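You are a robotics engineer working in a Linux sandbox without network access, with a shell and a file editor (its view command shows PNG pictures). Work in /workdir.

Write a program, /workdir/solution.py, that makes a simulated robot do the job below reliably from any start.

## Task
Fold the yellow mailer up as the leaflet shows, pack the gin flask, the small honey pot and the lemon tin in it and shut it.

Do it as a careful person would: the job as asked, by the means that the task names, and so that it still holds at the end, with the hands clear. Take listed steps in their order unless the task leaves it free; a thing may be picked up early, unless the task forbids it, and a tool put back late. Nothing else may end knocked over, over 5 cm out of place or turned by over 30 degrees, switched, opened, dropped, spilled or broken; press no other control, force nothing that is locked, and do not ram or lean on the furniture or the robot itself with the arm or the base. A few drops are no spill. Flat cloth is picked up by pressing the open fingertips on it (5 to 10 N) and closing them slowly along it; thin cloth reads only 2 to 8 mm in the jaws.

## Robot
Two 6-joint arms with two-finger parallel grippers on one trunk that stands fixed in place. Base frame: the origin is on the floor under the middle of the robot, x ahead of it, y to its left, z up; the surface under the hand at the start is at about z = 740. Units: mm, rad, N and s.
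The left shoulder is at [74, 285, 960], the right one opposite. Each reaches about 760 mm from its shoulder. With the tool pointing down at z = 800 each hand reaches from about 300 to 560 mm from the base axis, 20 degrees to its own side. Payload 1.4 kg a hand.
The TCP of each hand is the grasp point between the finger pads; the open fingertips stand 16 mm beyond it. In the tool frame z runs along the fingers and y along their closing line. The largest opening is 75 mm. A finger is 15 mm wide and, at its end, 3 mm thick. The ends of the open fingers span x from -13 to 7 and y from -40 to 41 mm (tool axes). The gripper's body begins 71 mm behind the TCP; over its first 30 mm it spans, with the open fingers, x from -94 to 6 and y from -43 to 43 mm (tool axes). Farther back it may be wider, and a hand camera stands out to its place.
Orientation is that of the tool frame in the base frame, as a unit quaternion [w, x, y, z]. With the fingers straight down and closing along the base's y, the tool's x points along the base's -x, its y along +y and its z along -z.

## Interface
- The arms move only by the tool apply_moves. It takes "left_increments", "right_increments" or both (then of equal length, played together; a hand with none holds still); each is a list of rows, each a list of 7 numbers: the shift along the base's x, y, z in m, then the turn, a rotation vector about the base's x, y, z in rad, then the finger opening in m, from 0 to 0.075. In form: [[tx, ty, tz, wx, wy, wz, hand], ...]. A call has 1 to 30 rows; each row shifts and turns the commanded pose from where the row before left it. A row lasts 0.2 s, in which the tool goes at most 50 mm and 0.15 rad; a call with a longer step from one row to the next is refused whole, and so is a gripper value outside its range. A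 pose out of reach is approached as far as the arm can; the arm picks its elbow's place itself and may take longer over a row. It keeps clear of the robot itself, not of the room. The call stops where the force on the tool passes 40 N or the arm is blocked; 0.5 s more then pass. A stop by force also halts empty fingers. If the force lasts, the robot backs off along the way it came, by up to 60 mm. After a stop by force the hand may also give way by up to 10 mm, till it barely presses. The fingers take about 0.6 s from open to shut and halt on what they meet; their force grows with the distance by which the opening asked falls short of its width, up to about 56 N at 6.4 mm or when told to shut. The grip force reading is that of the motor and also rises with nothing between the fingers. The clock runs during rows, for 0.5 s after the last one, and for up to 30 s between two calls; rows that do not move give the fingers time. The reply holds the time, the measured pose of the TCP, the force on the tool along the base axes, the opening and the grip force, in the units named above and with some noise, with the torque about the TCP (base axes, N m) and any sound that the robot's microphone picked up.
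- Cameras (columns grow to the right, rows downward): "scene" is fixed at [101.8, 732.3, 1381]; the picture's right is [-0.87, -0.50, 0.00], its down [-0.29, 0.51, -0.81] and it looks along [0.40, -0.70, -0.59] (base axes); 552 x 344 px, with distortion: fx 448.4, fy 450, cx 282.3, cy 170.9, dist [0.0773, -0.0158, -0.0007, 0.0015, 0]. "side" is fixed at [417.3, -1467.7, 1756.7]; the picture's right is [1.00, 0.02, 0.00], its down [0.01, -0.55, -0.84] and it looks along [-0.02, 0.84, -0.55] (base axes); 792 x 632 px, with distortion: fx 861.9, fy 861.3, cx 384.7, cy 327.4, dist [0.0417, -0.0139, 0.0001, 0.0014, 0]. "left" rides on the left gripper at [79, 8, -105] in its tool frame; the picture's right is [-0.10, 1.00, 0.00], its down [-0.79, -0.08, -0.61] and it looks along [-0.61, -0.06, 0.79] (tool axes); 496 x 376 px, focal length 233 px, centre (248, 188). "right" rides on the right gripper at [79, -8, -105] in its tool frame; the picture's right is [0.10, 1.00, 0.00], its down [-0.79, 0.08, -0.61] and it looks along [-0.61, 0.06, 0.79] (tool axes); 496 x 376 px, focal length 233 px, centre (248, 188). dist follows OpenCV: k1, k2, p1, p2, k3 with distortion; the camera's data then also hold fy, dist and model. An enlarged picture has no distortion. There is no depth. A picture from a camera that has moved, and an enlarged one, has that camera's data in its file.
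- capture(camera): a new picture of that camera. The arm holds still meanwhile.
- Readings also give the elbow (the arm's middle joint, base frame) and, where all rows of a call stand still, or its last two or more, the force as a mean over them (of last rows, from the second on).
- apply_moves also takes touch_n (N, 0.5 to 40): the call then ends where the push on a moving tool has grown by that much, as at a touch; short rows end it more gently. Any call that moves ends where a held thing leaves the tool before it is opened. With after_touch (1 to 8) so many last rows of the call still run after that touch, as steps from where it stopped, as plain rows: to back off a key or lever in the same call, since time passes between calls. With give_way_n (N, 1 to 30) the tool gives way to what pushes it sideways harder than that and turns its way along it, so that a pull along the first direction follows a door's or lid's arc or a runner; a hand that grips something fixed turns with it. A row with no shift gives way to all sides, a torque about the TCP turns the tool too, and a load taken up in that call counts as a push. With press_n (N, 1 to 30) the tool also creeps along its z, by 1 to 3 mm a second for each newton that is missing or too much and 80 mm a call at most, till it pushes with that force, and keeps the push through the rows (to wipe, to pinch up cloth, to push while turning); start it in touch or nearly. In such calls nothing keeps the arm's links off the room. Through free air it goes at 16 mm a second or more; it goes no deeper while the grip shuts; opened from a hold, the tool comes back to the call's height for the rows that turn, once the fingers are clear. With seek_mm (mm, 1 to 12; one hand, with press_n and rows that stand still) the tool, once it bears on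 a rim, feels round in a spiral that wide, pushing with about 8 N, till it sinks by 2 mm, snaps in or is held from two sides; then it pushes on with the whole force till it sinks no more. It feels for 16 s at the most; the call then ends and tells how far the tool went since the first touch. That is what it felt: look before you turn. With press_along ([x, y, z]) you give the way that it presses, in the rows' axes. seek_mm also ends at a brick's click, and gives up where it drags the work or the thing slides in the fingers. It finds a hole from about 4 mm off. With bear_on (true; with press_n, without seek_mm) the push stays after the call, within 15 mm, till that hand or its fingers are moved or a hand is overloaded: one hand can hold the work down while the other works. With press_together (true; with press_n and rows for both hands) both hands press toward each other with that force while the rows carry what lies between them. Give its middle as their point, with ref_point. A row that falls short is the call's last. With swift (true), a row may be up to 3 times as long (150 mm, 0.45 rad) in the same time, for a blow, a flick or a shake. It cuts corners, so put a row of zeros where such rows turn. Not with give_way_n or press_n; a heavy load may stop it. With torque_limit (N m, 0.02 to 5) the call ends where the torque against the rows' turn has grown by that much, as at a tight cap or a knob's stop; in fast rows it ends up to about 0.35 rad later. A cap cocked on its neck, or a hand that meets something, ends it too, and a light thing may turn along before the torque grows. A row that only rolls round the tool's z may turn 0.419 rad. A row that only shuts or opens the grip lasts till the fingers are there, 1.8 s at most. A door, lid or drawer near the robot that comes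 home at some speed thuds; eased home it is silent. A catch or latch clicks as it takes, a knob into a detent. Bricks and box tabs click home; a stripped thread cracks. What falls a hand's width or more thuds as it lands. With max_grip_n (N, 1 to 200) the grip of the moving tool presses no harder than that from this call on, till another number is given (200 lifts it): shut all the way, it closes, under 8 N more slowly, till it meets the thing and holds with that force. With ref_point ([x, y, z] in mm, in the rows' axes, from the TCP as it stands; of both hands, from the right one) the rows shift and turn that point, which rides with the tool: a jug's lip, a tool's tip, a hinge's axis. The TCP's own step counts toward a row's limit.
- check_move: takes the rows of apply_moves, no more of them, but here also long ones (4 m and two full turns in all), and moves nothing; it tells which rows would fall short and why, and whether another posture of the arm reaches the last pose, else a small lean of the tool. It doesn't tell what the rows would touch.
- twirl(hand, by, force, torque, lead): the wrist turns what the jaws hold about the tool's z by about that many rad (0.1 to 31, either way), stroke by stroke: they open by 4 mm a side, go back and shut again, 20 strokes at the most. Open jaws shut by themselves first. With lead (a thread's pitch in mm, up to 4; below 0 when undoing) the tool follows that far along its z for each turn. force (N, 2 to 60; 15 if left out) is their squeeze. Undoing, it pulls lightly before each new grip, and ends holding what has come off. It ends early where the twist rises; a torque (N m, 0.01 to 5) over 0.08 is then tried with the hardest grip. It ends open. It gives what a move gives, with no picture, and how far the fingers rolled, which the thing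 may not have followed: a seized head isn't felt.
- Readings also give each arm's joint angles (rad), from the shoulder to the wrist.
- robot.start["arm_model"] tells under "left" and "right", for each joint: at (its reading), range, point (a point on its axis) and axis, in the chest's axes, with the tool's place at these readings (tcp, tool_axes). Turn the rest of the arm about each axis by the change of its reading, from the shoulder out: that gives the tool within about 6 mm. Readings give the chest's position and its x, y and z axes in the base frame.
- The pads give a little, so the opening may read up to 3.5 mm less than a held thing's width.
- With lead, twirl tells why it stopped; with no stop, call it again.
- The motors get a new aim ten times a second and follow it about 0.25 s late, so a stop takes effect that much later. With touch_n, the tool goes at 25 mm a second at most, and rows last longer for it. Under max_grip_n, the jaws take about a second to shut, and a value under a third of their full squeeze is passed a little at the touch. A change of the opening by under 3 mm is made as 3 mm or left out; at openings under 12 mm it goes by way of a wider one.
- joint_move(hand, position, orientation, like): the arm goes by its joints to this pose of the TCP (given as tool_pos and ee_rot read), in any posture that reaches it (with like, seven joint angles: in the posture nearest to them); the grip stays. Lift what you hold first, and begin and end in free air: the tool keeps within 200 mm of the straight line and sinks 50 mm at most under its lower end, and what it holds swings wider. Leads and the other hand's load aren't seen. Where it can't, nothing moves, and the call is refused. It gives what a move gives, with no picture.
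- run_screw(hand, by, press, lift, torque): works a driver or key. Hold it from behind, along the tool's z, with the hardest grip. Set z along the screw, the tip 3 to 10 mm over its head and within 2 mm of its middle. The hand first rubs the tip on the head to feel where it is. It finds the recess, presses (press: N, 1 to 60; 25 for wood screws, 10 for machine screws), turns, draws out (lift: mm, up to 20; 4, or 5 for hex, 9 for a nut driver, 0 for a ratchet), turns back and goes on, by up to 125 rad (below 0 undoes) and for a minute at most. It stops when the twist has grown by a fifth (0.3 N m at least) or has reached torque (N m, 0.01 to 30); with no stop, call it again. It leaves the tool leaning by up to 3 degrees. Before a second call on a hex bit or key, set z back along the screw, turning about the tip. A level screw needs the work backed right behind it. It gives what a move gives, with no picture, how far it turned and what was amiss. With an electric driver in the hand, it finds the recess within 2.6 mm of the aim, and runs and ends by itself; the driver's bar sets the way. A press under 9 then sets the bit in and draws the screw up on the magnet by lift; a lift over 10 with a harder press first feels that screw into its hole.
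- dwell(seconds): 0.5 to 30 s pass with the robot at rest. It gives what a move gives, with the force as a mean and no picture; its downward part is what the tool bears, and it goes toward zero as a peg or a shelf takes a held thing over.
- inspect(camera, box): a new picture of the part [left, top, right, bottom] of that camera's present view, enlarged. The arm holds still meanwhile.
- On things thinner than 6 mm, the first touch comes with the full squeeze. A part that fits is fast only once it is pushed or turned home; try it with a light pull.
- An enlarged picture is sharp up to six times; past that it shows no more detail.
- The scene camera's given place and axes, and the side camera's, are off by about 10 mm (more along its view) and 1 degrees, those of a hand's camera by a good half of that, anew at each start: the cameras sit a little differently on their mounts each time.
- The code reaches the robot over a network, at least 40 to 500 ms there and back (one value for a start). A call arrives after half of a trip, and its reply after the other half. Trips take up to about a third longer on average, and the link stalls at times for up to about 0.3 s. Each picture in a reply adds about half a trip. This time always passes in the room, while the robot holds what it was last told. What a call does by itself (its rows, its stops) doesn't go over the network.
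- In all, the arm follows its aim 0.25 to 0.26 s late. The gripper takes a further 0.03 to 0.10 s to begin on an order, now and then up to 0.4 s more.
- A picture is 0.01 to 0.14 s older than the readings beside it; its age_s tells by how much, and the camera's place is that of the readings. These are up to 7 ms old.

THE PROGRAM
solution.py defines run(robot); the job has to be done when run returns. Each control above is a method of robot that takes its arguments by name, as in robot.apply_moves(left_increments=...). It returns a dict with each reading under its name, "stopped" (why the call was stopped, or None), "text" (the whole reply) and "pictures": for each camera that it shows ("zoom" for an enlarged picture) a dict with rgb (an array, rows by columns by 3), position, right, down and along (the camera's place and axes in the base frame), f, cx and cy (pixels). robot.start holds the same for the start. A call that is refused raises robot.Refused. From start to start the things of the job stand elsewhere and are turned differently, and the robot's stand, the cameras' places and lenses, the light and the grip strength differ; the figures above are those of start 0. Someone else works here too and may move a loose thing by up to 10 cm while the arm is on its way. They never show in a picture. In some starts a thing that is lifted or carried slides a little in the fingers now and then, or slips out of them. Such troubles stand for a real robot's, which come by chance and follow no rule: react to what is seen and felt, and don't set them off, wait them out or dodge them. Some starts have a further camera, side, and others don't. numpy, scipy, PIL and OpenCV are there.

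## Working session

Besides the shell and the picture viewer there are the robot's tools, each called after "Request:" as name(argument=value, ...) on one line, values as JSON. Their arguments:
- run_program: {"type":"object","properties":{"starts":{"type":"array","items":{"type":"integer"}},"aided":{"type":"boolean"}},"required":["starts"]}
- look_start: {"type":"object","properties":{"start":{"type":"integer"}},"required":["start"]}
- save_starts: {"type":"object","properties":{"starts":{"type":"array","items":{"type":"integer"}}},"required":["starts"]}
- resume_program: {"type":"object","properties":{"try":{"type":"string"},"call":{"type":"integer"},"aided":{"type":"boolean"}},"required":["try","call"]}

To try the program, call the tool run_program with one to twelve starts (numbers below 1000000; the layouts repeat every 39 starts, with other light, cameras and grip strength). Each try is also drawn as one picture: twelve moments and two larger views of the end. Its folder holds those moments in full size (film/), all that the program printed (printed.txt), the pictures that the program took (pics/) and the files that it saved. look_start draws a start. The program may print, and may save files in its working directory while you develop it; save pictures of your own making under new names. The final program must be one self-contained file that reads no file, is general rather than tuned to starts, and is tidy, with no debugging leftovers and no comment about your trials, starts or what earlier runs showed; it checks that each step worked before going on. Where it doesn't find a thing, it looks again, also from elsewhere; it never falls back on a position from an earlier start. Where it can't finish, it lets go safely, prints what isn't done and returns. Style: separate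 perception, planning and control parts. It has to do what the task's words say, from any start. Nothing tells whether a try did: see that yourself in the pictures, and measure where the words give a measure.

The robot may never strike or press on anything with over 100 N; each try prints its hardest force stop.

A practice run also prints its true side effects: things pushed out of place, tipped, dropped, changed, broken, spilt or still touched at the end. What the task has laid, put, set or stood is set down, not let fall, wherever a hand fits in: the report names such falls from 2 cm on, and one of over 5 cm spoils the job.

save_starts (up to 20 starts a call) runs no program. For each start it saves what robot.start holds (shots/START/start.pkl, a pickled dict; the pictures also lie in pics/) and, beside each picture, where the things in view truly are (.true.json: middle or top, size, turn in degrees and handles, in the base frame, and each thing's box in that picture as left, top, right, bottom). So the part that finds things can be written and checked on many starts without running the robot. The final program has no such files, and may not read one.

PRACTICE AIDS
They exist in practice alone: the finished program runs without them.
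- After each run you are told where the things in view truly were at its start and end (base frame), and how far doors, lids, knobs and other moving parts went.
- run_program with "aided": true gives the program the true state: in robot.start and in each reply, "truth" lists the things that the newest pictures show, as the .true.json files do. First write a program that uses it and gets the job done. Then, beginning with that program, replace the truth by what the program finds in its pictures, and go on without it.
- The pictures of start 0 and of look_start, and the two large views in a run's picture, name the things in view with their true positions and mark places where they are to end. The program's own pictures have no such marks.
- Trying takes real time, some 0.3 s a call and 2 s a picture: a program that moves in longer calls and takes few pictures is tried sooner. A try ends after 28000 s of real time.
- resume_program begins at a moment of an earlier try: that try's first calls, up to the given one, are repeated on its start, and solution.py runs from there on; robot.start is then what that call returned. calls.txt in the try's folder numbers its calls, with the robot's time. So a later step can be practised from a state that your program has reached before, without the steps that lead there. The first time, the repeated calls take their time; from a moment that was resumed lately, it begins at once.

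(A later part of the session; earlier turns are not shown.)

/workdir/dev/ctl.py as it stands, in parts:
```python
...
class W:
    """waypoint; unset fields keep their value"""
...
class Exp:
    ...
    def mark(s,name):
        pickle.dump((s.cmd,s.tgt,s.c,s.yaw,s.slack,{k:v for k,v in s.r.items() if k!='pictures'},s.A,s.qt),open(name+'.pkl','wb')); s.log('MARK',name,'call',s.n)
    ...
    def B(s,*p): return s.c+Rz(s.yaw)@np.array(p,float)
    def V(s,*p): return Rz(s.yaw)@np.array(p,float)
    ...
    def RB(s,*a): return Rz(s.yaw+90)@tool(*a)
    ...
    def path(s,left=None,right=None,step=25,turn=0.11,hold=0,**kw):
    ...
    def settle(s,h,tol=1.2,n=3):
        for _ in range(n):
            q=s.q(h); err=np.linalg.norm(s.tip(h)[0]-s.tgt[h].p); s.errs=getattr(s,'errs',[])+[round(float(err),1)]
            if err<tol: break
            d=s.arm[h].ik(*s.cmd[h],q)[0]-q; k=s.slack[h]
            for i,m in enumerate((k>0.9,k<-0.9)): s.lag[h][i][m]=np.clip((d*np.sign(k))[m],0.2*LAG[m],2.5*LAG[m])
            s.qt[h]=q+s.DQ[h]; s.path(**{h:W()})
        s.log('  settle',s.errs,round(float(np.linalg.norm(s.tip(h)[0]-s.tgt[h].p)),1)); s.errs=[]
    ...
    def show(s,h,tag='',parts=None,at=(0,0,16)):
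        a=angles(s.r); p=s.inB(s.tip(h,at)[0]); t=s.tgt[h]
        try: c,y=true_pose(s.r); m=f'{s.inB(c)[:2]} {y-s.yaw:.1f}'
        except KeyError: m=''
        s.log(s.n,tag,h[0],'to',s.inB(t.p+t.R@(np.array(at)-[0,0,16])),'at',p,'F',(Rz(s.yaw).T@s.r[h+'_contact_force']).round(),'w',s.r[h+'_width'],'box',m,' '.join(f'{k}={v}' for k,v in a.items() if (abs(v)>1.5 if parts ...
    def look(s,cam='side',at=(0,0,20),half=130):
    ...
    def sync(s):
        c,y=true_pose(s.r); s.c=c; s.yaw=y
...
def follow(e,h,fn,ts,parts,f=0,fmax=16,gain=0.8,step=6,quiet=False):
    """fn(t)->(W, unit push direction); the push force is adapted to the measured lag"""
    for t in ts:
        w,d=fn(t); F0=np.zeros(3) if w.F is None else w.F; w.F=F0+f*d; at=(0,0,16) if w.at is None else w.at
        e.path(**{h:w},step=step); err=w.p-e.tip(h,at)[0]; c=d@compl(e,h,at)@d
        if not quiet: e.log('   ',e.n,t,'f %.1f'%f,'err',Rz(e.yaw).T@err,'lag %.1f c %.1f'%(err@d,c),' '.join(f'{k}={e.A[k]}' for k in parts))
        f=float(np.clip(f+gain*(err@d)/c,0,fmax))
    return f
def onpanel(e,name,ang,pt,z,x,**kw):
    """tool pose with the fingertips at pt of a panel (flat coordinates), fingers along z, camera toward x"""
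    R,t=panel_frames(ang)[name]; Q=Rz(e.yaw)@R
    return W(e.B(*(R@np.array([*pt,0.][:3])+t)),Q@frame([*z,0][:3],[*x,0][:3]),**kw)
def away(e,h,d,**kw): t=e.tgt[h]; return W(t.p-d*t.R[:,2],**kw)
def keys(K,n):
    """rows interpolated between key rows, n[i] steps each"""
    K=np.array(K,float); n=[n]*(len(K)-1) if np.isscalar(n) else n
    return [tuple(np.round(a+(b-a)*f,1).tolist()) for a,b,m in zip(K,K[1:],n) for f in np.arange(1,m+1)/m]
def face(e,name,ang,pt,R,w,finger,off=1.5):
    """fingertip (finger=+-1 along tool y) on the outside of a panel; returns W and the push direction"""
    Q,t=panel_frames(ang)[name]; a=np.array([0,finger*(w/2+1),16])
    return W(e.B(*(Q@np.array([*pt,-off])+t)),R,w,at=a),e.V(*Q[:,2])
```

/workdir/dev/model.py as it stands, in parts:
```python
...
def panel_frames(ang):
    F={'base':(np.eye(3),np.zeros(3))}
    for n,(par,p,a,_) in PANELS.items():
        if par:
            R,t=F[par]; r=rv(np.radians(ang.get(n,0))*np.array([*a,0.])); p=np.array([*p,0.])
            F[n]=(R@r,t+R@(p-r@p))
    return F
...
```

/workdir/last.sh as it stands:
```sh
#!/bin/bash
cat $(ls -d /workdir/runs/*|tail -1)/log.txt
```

View /workdir/v/a.png

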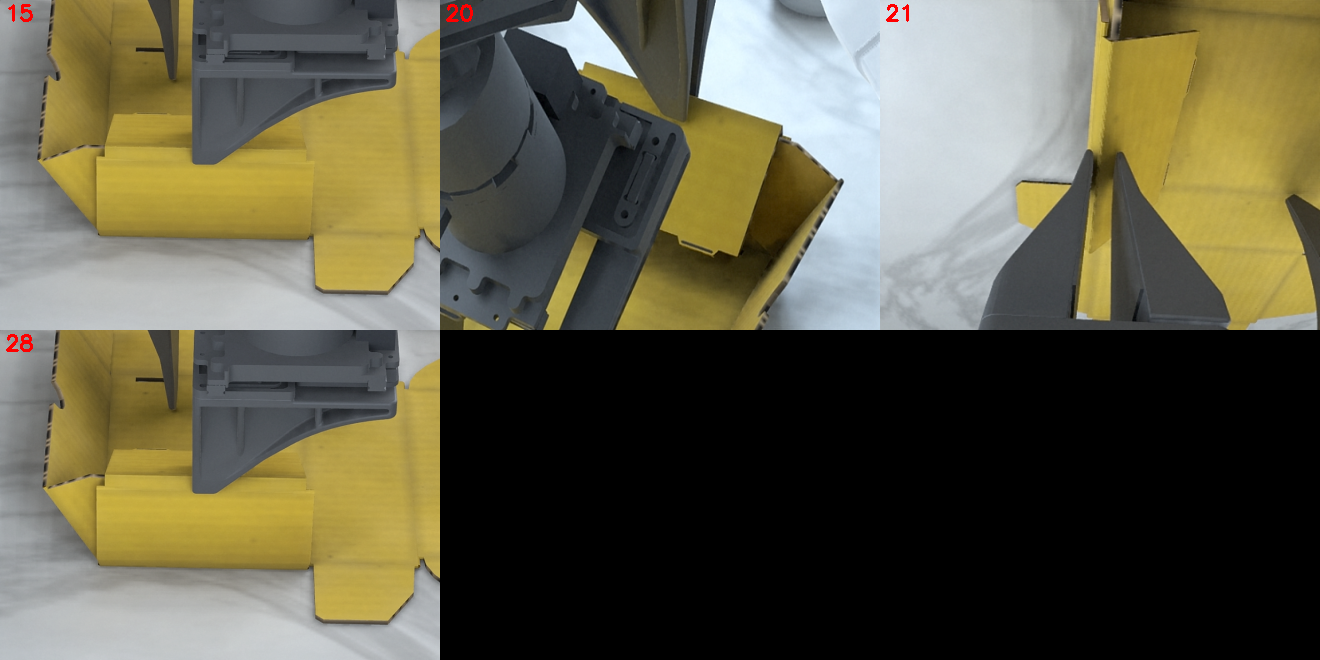

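```bash
cd /workdir
cat > solution.py <<'E'
import sys; sys.path.insert(0,'/workdir/dev')
from ctl import *
@guard
def run(robot):
    e=Exp(robot,'053_start0/end'); B=e.B; V=e.V; e.sync()
    P=['outR','topR','inR','front','feR']
    def G(f,d=0,**kw): return onpanel(e,'front',{'front':f},(-50-.42*d,-94-.9*d),(.42,.9),(-1,0),**kw)
    e.path(left=W(F=(0,0,0))); e.path(left=[W(e.tgt['left'].p+[0,0,90]),G(58,70,w=30),G(58,35),G(58)],step=20); e.path(left=W(w=0),hold=3)
    e.path(left=[G(f) for f in(66,74,82,90)]); e.path(left=W(F=V(0,2,-10))); e.show('left','wall',P); e.sync(); e.mark('held')
    def fn(k,finger=1): al,be,ga,x,roll,w=k; return face(e,'inR',{'outR':al,'topR':be,'inR':ga},(x,0),e.RB(0,0,roll),w,finger)
    e.path(right=[W(B(170,0,130)),fn((35,25,40,192,15,60))[0]]); e.settle('right')
    f=follow(e,'right',fn,keys([(35,25,40,194,15,60),(55,33,46,194,15,62),(87,45,50,194,15,66),(88,50,90,194,8,54),(90,70,95,194,0,32)],[1,3,3,3]),P,0.3,fmax=4)
    e.look('side',(90,0,30),90); e.mark('near')
    t=e.tgt['right']
    for w in (22,16,10,0):
        e.path(right=W(B(90,0,25),e.RB(0,0,0),w,F=(0,0,0)),hold=2); e.show('right',w,P)
    e.look('scene',(90,0,30),70); e.look('right',at=(0,0,16),half=70); e.mark('pinch')
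    for F in (8,16):
        e.path(right=W(F=V(0,0,-F))); e.show('right',F,P)
    e.path(right=W(F=(0,0,0))); e.path(right=W(w=26),hold=3); e.show('right','open',P); e.look('side',(90,0,30),90); e.mark('end')
E
```

```text
(no output)
```

Request:
resume_program(try="053_start0", call=145, aided=true)

```text
start 0: the program ran to its end; ended at 242 s after 31 calls; force stops 0; side effects: kit box front is still touched; kit box right inner is still touched; picture: runs/055_start0/film.png
truly, at the start (base frame, mm): yellow mailer middle [398.0, -63.0, 741.0], turned -98.0 degrees; gin flask middle [425.0, 259.0, 751.0], turned 180.0 degrees; yellow mailer inside top [402.0, -63.0, 743.0], turned -98.0 degrees; small honey pot middle [303.0, -439.0, 756.0], turned 156.0 degrees; lemon tin middle [421.0, -387.0, 749.0], turned 136.0 degrees; yellow mailer left front ear middle [334.0, 62.0, 741.0], turned to -0.0 degrees (shut 90.0, open 0.0); yellow mailer front wall middle [317.0, -50.0, 741.0], turned to 0.0 degrees (shut 90.0, open 0.0); yellow mailer left outer wall middle [416.0, 59.0, 741.0], turned to -0.0 degrees (shut 90.0, open 0.0); yellow mailer left wall top middle [421.0, 91.0, 741.0], turned to 0.0 degrees (shut 90.0, open 0.0); yellow mailer right inner wall middle [371.0, -247.0, 741.0], turned to 0.0 degrees (shut 90.0, open 0.0); yellow mailer right wall top middle [376.0, -216.0, 741.0], turned to 0.0 degrees (shut 90.0, open 0.0); yellow mailer right front ear middle [301.0, -163.0, 741.0], turned to -0.0 degrees (shut 90.0, open 0.0); yellow mailer right outer wall middle [381.0, -184.0, 741.0], turned to -0.0 degrees (shut 90.0, open 0.0); yellow mailer left inner wall middle [426.0, 122.0, 741.0], turned to 0.0 degrees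 (shut 90.0, open 0.0); yellow mailer left back ear middle [496.0, 38.0, 741.0], turned to 0.0 degrees (shut 90.0, open 0.0); yellow mailer right back ear middle [463.0, -187.0, 741.0], turned to 0.0 degrees (shut 90.0, open 0.0)
truly, at the end (base frame, mm): yellow mailer middle [418.0, -68.0, 741.0], turned -90.0 degrees; gin flask middle [425.0, 259.0, 751.0], turned 180.0 degrees; yellow mailer inside top [422.0, -68.0, 743.0], turned -90.0 degrees; small honey pot middle [303.0, -439.0, 756.0], turned 156.0 degrees; lemon tin middle [421.0, -387.0, 749.0], turned 136.0 degrees; yellow mailer right wall top middle [418.0, -161.0, 802.0], turned to 43.8 degrees (shut 90.0, open 0.0); yellow mailer right inner wall middle [418.0, -145.0, 779.0], turned to 109.9 degrees (shut 90.0, open 0.0); yellow mailer right outer wall middle [418.0, -162.0, 771.0], turned to 88.1 degrees (shut 90.0, open 0.0); yellow mailer right front ear middle [387.0, -158.0, 769.0], turned to 89.3 degrees (shut 90.0, open 0.0); yellow mailer front wall middle [363.0, -68.0, 770.0], turned to 89.4 degrees (shut 90.0, open 0.0); yellow mailer left front ear middle [363.0, 46.0, 769.0], turned to 0.5 degrees (shut 90.0, open 0.0); yellow mailer right back ear middle [500.0, -181.0, 742.0], turned to 0.0 degrees (shut 90.0, open 0.0); yellow mailer left outer wall middle [417.0, 55.0, 742.0], turned to 0.5 degrees (shut 90.0, open 0.0); yellow mailer back wall middle [501.0, -67.0, 742.0], turned to 0.0 degrees (shut 90.0, open 0.0); yellow mailer left wall top middle [417.0, 87.0, 742.0], turned to -0.0 degrees (shut 90.0, open 0.0); yellow mailer left inner wall middle [417.0, 119.0, 742.0], turned to -0.0 degrees (shut 90.0, open 0.0)
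truly, parts that move: yellow mailer left front ear turns from 90 (shut) to 0 (open) degrees: -0 at the start, -0 to 0.6 on the way, 0.5 at the end; yellow mailer front wall turns from 90 (shut) to 0 (open) degrees: 0 at the start, 0 to 89.4 on the way, 89.4 at the end; yellow mailer left outer wall turns from 90 (shut) to 0 (open) degrees: -0 at the start, -0 to 0.5 on the way, 0.5 at the end; yellow mailer left wall top turns from 90 (shut) to 0 (open) degrees: 0 at the start, 0 to 0 on the way, -0 at the end; yellow mailer right inner wall turns from 90 (shut) to 0 (open) degrees: 0 at the start, 0 to 125.9 on the way, 109.9 at the end; yellow mailer right wall top turns from 90 (shut) to 0 (open) degrees: 0 at the start, 0 to 55.4 on the way, 43.8 at the end; yellow mailer right front ear turns from 90 (shut) to 0 (open) degrees: -0 at the start, -0 to 91 on the way, 89.3 at the end; yellow mailer right outer wall turns from 90 (shut) to 0 (open) degrees: -0 at the start, -0 to 90.6 on the way, 88.1 at the end
```

```bash
cd /workdir; ./last.sh
```

```text
5 wall l to [-50. -54.  40.] at [-49.8 -51.9  39.4] F [ 1. -2.  9.] w 2.3 box [-2.  0.] -0.2 front=88.7 inR=45.7 topR=28.8 outR=41.0 feR=83.9
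MARK held call 5
  settle [5.1, 2.2, 1.8] 2.3
    10 (55.0, 33.0, 46.0, 194.0, 15.0, 62.0) f 0.3 err [ 0.8 -1.2 -2.9] lag 1.5 c 2.2 outR=54.8 topR=29.3 inR=47.2 front=88.9 feR=86.0
    11 (65.7, 37.0, 47.3, 194.0, 15.0, 63.3) f 0.8 err [ 1.8 -2.6 -1.8] lag 0.7 c 1.9 outR=63.2 topR=32.4 inR=51.8 front=88.9 feR=86.9
    12 (76.3, 41.0, 48.7, 194.0, 15.0, 64.7) f 1.1 err [-0.4 -2.5 -1. ] lag 1.1 c 2.3 outR=70.1 topR=35.5 inR=56.8 front=88.9 feR=87.6
    13 (87.0, 45.0, 50.0, 194.0, 15.0, 66.0) f 1.5 err [-1.5 -2.7  0.3] lag -0.4 c 3.1 outR=76.5 topR=39.3 inR=63.6 front=89.0 feR=88.2
    14 (87.3, 46.7, 63.3, 194.0, 12.7, 62.0) f 1.4 err [-1.7 -3.   0.8] lag -1.3 c 4.0 outR=75.4 topR=44.5 inR=71.9 front=89.0 feR=88.1
    15 (87.7, 48.3, 76.7, 194.0, 10.3, 58.0) f 1.1 err [-0.7 -3.2 -5.4] lag 4.1 c 4.8 outR=74.1 topR=43.8 inR=76.7 front=89.0 feR=88.0
    16 (88.0, 50.0, 90.0, 194.0, 8.0, 54.0) f 1.8 err [  3.6  -3.3 -12.2] lag 10.8 c 5.4 outR=74.8 topR=39.3 inR=82.0 front=89.0 feR=88.1
    17 (88.7, 56.7, 91.7, 194.0, 5.3, 46.7) f 3.4 err [  3.8  -3.9 -15.7] lag 11.7 c 5.6 outR=75.4 topR=36.0 inR=85.8 front=89.0 feR=88.1
    18 (89.3, 63.3, 93.3, 194.0, 2.7, 39.3) f 4.0 err [  4.3  -4.  -17.7] lag 11.1 c 5.7 outR=78.0 topR=22.3 inR=101.3 front=89.1 feR=88.5
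    19 (90.0, 70.0, 95.0, 194.0, 0.0, 32.0) f 4.0 err [  5.8  -3.4 -19.8] lag 10.7 c 5.8 outR=81.0 topR=4.6 inR=119.6 front=89.2 feR=90.9
MARK near call 20
21 22 r to [90. -0. 25.] at [85.3  4.  36.4] F [ 1. -1.  4.] w 20.7 box [0. 1.] 0.2 topR=40.1 inR=113.1 outR=88.2 feR=89.3 front=89.3
22 16 r to [90. -0. 25.] at [86.8  4.3 34.1] F [ 0. -2.  3.] w 16.1 box [0. 1.] 0.2 topR=42.4 inR=120.8 outR=89.6 feR=89.5 front=89.3
23 10 r to [90. -0. 25.] at [89.1  4.1 33.6] F [-1.  0.  4.] w 8.3 box [0. 1.] 0.2 topR=52.0 inR=125.9 outR=90.6 feR=90.0 front=89.3
24 0 r to [90. -0. 25.] at [89.6  4.2 33.3] F [-0. -2.  4.] w 7.8 box [0. 1.] 0.2 topR=53.9 inR=125.0 outR=90.6 feR=90.0 front=89.4
MARK pinch call 26
27 8 r to [90. -0. 25.] at [90.8  4.3 32.4] F [-0. -2. 10.] w 7.8 box [0. 1.] 0.2 topR=54.7 inR=124.5 outR=90.6 feR=89.9 front=89.4
28 16 r to [90. -0. 25.] at [90.9  3.8 31.5] F [ 2. -6. 19.] w 7.8 box [0. 1.] 0.2 topR=55.2 inR=124.0 outR=90.6 feR=89.9 front=89.4
30 open r to [90. -0. 25.] at [86.7  5.1 33. ] F [ 1. -3.  3.] w 26.0 box [0. 1.] 0.2 topR=43.8 inR=109.9 outR=88.1 feR=89.3 front=89.4
MARK end call 31
```

View /workdir/v/a.png

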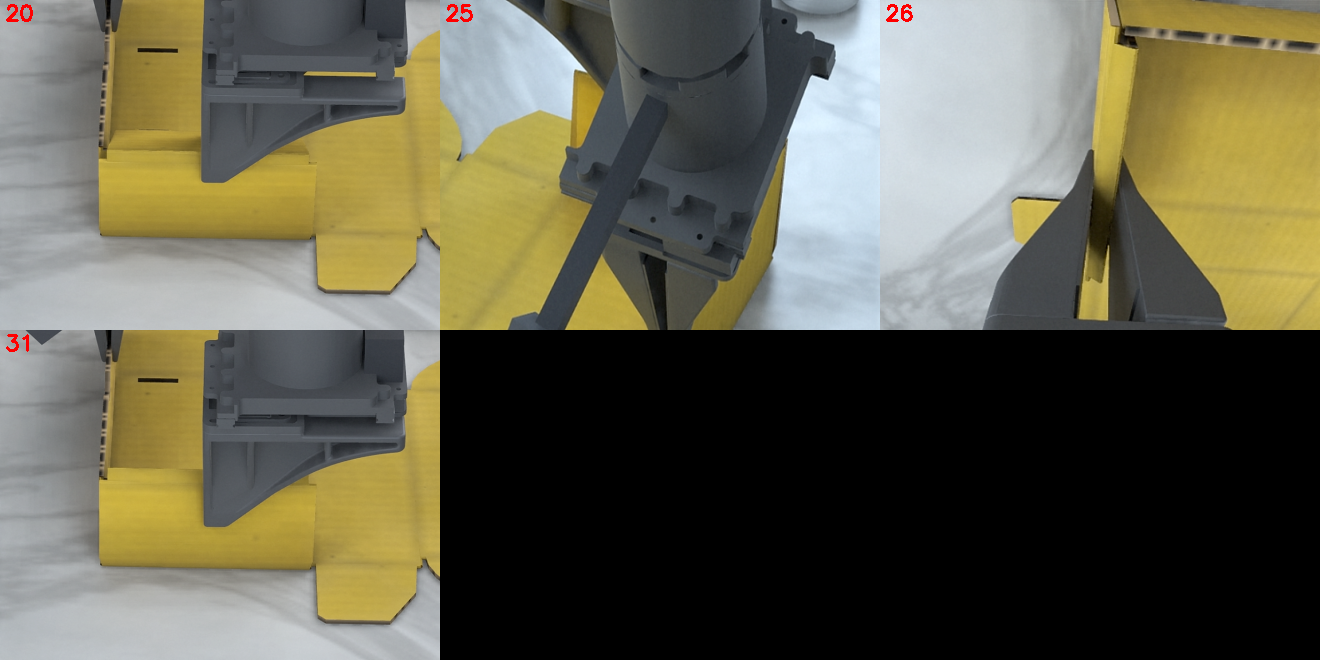

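```bash
cd /workdir
cat >> dev/ctl.py <<'E'
def straddle(e,O,I,y=0,s=1,pitch=0,**kw):
    """outer fingertip at O=(x,z), inner one at I; s=1 right side"""
    d=np.array(I,float)-O; w=np.hypot(*d); roll=np.degrees(np.arctan2(d[1],-d[0]))
    return W(e.B(s*O[0],y,O[1]),e.RB(0,pitch,s*roll),w,at=np.array([0,-s*w/2,16]),**kw)
E
cat > solution.py <<'E'
import sys; sys.path.insert(0,'/workdir/dev')
from ctl import *
@guard
def run(robot):
    e=Exp(robot,'053_start0/ear'); B=e.B; V=e.V; e.sync()
    P=['outR','topR','inR','front','feR']
    def G(f,d=0,**kw): return onpanel(e,'front',{'front':f},(-50-.42*d,-94-.9*d),(.42,.9),(-1,0),**kw)
    def fn(k,finger=-1): al,be,ga,x,roll,w=k; return face(e,'inR',{'outR':al,'topR':be,'inR':ga},(x,0),e.RB(0,0,roll),w,finger)
    e.path(right=[W(B(170,-20,110)),fn((0,20,0,240,42,44))[0]])
    e.path(left=W(F=(0,0,0))); e.path(left=[W(e.tgt['left'].p+[0,0,90]),G(58,70,w=30),G(58,35),G(58)],step=20); e.path(left=W(w=0),hold=3)
    e.path(left=[G(f) for f in(66,74,82,90)]); e.path(left=W(F=V(0,2,-12))); e.show('left','wall',P); e.sync()
    e.path(right=fn((0,12,0,225,42,44))[0]); e.settle('right'); e.path(right=fn((0,14,0,199,42,44))[0],step=8)
    f=follow(e,'right',fn,keys([(0,14,0,199,42,44),(10,36,3,197,42,44),(45,42,6,194,35,44),(90,48,8,194,25,44),(94,90,12,194,15,44)],[1,2,3,3]),P,0.3)
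    e.path(right=[fn(k)[0] for k in keys([(92,90,12,194,15,44),(42,35,0,194,35,44)],6)]+[W(F=(0,0,0))],step=15)
    e.path(right=away(e,'right',50)); e.show('right','off',P); e.sync(); e.mark('A')
    def I(al,be,ga,r=26):
        Q,t=panel_frames({'outR':al,'topR':be,'inR':ga})['inR']; return (Q@[158.2+r,0,-1.5]+t)[[0,2]]
    a0=[e.A[k] for k in P[:3]]
    lead=lambda *k: straddle(e,I(*k)+[43,-34],I(*k))
    e.path(right=[W(B(190,0,120)),lead(a0[0]-10,a0[1]-8,0)]); e.settle('right')
    for k in keys([(a0[0],a0[1],0),(88,80,8)],4): e.path(right=lead(*k),step=6); e.show('right',k,P)
    for k in [(90,82,8),(90,95,10),(90,100,25),(90,100,40),(90,95,60),(90,90,75),(90,90,90)]:
        e.path(right=straddle(e,(94,33),I(*k),F=V(-1,0,-2)),step=6,hold=1); e.show('right',k,P)
        if k[2]==40: e.look('side',(90,0,30),70); e.look('right',at=(0,0,16),half=70)
    e.mark('near')
    e.path(right=W(w=0),hold=3); e.show('right','shut',P); e.look('right',at=(0,0,16),half=70)
    e.path(right=W(F=V(0,0,-12))); e.show('right','press',P)
    e.path(right=W(F=(0,0,0))); e.path(right=W(w=26),hold=3); e.show('right','open',P); e.mark('end')
E
```

```text
(no output)
```

Request:
resume_program(try="053_start0", call=121, aided=true)

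```text
start 0: the program ran to its end; ended at 237 s after 41 calls; force stops 0; side effects: kit box front is still touched; kit box right front ear is still touched; picture: runs/056_start0/film.png
truly, at the start (base frame, mm): yellow mailer middle [398.0, -63.0, 741.0], turned -98.0 degrees; gin flask middle [425.0, 259.0, 751.0], turned 180.0 degrees; yellow mailer inside top [402.0, -63.0, 743.0], turned -98.0 degrees; small honey pot middle [303.0, -439.0, 756.0], turned 156.0 degrees; lemon tin middle [421.0, -387.0, 749.0], turned 136.0 degrees; yellow mailer left front ear middle [334.0, 62.0, 741.0], turned to -0.0 degrees (shut 90.0, open 0.0); yellow mailer front wall middle [317.0, -50.0, 741.0], turned to 0.0 degrees (shut 90.0, open 0.0); yellow mailer left outer wall middle [416.0, 59.0, 741.0], turned to -0.0 degrees (shut 90.0, open 0.0); yellow mailer left wall top middle [421.0, 91.0, 741.0], turned to 0.0 degrees (shut 90.0, open 0.0); yellow mailer right inner wall middle [371.0, -247.0, 741.0], turned to 0.0 degrees (shut 90.0, open 0.0); yellow mailer right wall top middle [376.0, -216.0, 741.0], turned to 0.0 degrees (shut 90.0, open 0.0); yellow mailer right front ear middle [301.0, -163.0, 741.0], turned to -0.0 degrees (shut 90.0, open 0.0); yellow mailer right outer wall middle [381.0, -184.0, 741.0], turned to -0.0 degrees (shut 90.0, open 0.0); yellow mailer left inner wall middle [426.0, 122.0, 741.0], turned to 0.0 degrees (shut 90.0, open 0.0); yellow mailer left back ear middle [496.0, 38.0, 741.0], turned to 0.0 degrees (shut 90.0, open 0.0); yellow mailer right back ear middle [463.0, -187.0, 741.0], turned to 0.0 degrees (shut 90.0, open 0.0)
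truly, at the end (base frame, mm): yellow mailer middle [420.0, -69.0, 742.0], turned -89.0 degrees; gin flask middle [425.0, 259.0, 751.0], turned 180.0 degrees; yellow mailer inside top [424.0, -69.0, 743.0], turned -89.0 degrees; small honey pot middle [303.0, -439.0, 756.0], turned 156.0 degrees; lemon tin middle [421.0, -387.0, 749.0], turned 136.0 degrees; yellow mailer right front ear middle [391.0, -163.0, 770.0], turned to 80.8 degrees (shut 90.0, open 0.0); yellow mailer right outer wall middle [423.0, -191.0, 743.0], turned to 0.1 degrees (shut 90.0, open 0.0); yellow mailer front wall middle [366.0, -70.0, 771.0], turned to 90.0 degrees (shut 90.0, open 0.0); yellow mailer left front ear middle [364.0, 44.0, 769.0], turned to 0.6 degrees (shut 90.0, open 0.0); yellow mailer right inner wall middle [423.0, -222.0, 778.0], turned to 1.2 degrees (shut 90.0, open 0.0); yellow mailer right wall top middle [423.0, -220.0, 746.0], turned to 84.9 degrees (shut 90.0, open 0.0); yellow mailer right back ear middle [504.0, -181.0, 743.0], turned to 0.0 degrees (shut 90.0, open 0.0); yellow mailer left outer wall middle [418.0, 54.0, 742.0], turned to 0.7 degrees (shut 90.0, open 0.0); yellow mailer left wall top middle [417.0, 86.0, 742.0], turned to -0.0 degrees (shut 90.0, open 0.0); yellow mailer back wall middle [503.0, -67.0, 742.0], turned to -0.0 degrees (shut 90.0, open 0.0); yellow mailer left inner wall middle [416.0, 118.0, 742.0], turned to -0.0 degrees (shut 90.0, open 0.0)
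truly, parts that move: yellow mailer left front ear turns from 90 (shut) to 0 (open) degrees: -0 at the start, -0 to 0.6 on the way, 0.6 at the end; yellow mailer front wall turns from 90 (shut) to 0 (open) degrees: 0 at the start, 0 to 90.3 on the way, 90 at the end; yellow mailer left outer wall turns from 90 (shut) to 0 (open) degrees: -0 at the start, -0 to 0.8 on the way, 0.7 at the end; yellow mailer left wall top turns from 90 (shut) to 0 (open) degrees: 0 at the start, 0 to 0 on the way, -0 at the end; yellow mailer right inner wall turns from 90 (shut) to 0 (open) degrees: 0 at the start, -0.6 to 10.4 on the way, 1.2 at the end; yellow mailer right wall top turns from 90 (shut) to 0 (open) degrees: 0 at the start, 0 to 157.3 on the way, 84.9 at the end; yellow mailer right front ear turns from 90 (shut) to 0 (open) degrees: -0 at the start, -0.1 to 129.3 on the way, 80.8 at the end; yellow mailer right outer wall turns from 90 (shut) to 0 (open) degrees: -0 at the start, -2.8 to 10.5 on the way, 0.1 at the end
```

```bash
cd /workdir; ./last.sh
```

```text
6 wall l to [-50. -54.  40.] at [-50.3 -50.9  39.5] F [-1. -7. 12.] w 2.3 box [0. 1.] 0.8 front=89.0 inR=-0.2 topR=24.0 outR=-0.9 feR=66.4
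  settle [0.6] 0.6
    9 (10.0, 36.0, 3.0, 197.0, 42.0, 44.0) f 0.3 err [1.8 4.2 2.5] lag 0.3 c 5.3 outR=9.2 topR=34.4 inR=3.8 front=89.1 feR=66.4
    10 (27.5, 39.0, 4.5, 195.5, 38.5, 44.0) f 0.3 err [-3.4  0.8  4.4] lag 4.6 c 5.1 outR=10.5 topR=54.5 inR=10.4 front=88.8 feR=66.8
    11 (45.0, 42.0, 6.0, 194.0, 35.0, 44.0) f 1.1 err [6.7 3.8 0.4] lag -6.7 c 4.2 outR=-0.4 topR=29.3 inR=-0.6 front=88.9 feR=67.0
    12 (60.0, 44.0, 6.7, 194.0, 31.7, 44.0) f 0.0 err [2.4 0.5 1.2] lag -2.7 c 3.3 outR=-0.2 topR=29.3 inR=-0.6 front=89.0 feR=67.0
    13 (75.0, 46.0, 7.3, 194.0, 28.3, 44.0) f 0.0 err [ 3.4 -1.2 -0.4] lag -2.4 c 2.5 outR=-0.1 topR=29.3 inR=-0.6 front=89.1 feR=67.0
    14 (90.0, 48.0, 8.0, 194.0, 25.0, 44.0) f 0.0 err [ 3.1 -0.6 -1.2] lag -0.7 c 2.1 outR=-0.0 topR=29.3 inR=-0.6 front=89.1 feR=67.0
    15 (91.3, 62.0, 9.3, 194.0, 21.7, 44.0) f 0.0 err [ 3.  -0.  -0.8] lag -0.1 c 2.2 outR=-0.0 topR=29.3 inR=-0.6 front=89.2 feR=67.0
    16 (92.7, 76.0, 10.7, 194.0, 18.3, 44.0) f 0.0 err [ 2.8 -0.2 -0.6] lag 0.6 c 2.6 outR=-0.0 topR=29.3 inR=-0.6 front=89.2 feR=67.0
    17 (94.0, 90.0, 12.0, 194.0, 15.0, 44.0) f 0.2 err [ 3.8 -1.3 -0.8] lag 1.8 c 3.3 outR=-0.0 topR=29.3 inR=-0.6 front=89.2 feR=67.0
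19 off r to [157.3  -0.  134.2] at [154.9  -0.4 134.9] F [-1. -1. -3.] w 43.9 box [0. 1.] -0.0 front=89.3 inR=-0.6 feR=67.0 topR=29.2 outR=-0.0
MARK A call 19
  settle [37.8, 37.5, 37.3] 37.4
24 (22.0, 41.9, 2.0) r to [183.6  -0.   34. ] at [177.3 -10.2  30.1] F [ 1.  3. -1.] w 55.0 box [0. 0.] 0.1 inR=-0.6 topR=29.2 front=89.4 outR=-0.0 feR=67.0
25 (44.0, 54.6, 4.0) r to [151.3  -0.   55.8] at [148.1  -6.4  50.5] F [ 3.  2. -1.] w 55.2 box [0. 0.] 0.1 inR=3.4 topR=41.1 front=89.4 outR=8.1 feR=67.0
26 (66.0, 67.3, 6.0) r to [114.9  -0.   59.1] at [117.3  -4.6  53.4] F [ 3.  5. -1.] w 55.2 box [0. 0.] 0.1 inR=9.2 feR=67.0 topR=92.7 front=89.4 outR=8.7
27 (88.0, 80.0, 8.0) r to [84.2 -0.  45.7] at [87.5 -6.2 34.4] F [2. 5. 2.] w 55.0 box [-1.  0.] 0.1 feR=93.5 inR=6.8 outR=-0.0 front=89.5 topR=150.6
28 (90, 82, 8) r to [77.2 -0.  46.7] at [78.4 -8.7 30.2] F [ 0. -6.  4.] w 43.0 box [-1.  0.] 0.1 feR=101.4 inR=6.7 outR=-0.0 front=89.5 topR=157.3
29 (90, 95, 10) r to [77.5 -0.  42.6] at [73.5 -8.3 35.2] F [ 1. -2. -1.] w 38.2 box [-1.  0.] 0.1 feR=94.0 inR=5.5 front=89.5 outR=-0.0 topR=152.1
30 (90, 100, 25) r to [79.2  0.  38.1] at [75.4 -7.6 32. ] F [ 2. -4. -1.] w 31.1 box [-1.  0.] 0.1 feR=89.1 front=89.5 outR=0.1 inR=1.2 topR=86.1
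31 (90, 100, 40) r to [81.3 -0.  35.4] at [ 77.5 -10.7  23.2] F [ 2. -6.  0.] w 26.0 box [-1.  0.] 0.1 feR=89.6 outR=0.1 front=89.5 inR=1.2 topR=84.9
34 (90, 95, 60) r to [84.  -0.  33.7] at [ 80.  -10.1  21.6] F [ 2. -4.  1.] w 20.2 box [-1.  0.] 0.1 feR=90.3 outR=0.1 front=89.5 inR=1.2 topR=84.9
35 (90, 90, 75) r to [86.1  0.  33.1] at [ 82.2 -10.1  20.6] F [ 3. -5.  1.] w 16.1 box [-1.  1.] 0.1 feR=90.1 outR=0.1 front=89.5 inR=1.2 topR=84.9
36 (90, 90, 90) r to [89.5 -0.  32.5] at [84.9 -9.6 20.6] F [ 4. -5.  0.] w 8.5 box [-1.  1.] 0.1 feR=95.5 outR=0.1 front=89.5 inR=1.2 topR=84.9
MARK near call 36
37 shut r to [89.5 -0.  32.5] at [88.3 -8.7 21.1] F [ 6. -3.  2.] w 3.2 box [-1.  1.] 0.2 feR=91.5 outR=0.1 front=90.1 inR=1.2 topR=84.9
39 press r to [89.5 -0.  32.5] at [88.4 -9.  19.3] F [ 6. -3.  9.] w 3.2 box [-1.  1.] 0.2 feR=91.4 outR=0.1 front=90.3 inR=1.2 topR=84.9
41 open r to [89.5 -0.  32.5] at [87.2 -7.8 23.2] F [ 3. -3.  1.] w 26.0 box [-1.  1.] 0.3 feR=80.8 outR=0.1 front=90.0 inR=1.2 topR=84.9
MARK end call 41
```

View /workdir/v/a.png

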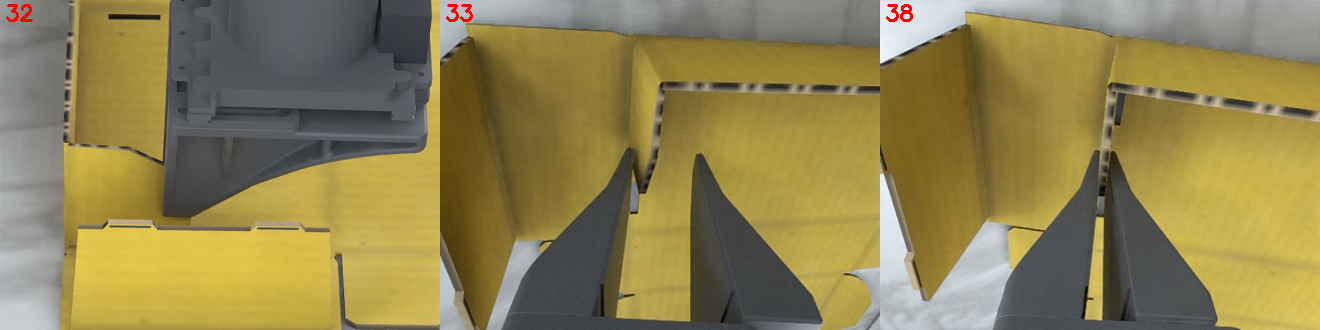

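```bash
cd /workdir; ls; wc -l dev/*.py solution.py
```

```text
dev
last.sh
pics
runs
shots
solution.py
start0
v
   96 dev/base.py
  143 dev/ctl.py
   76 dev/exp.py
   93 dev/model.py
   28 solution.py
  436 total
```

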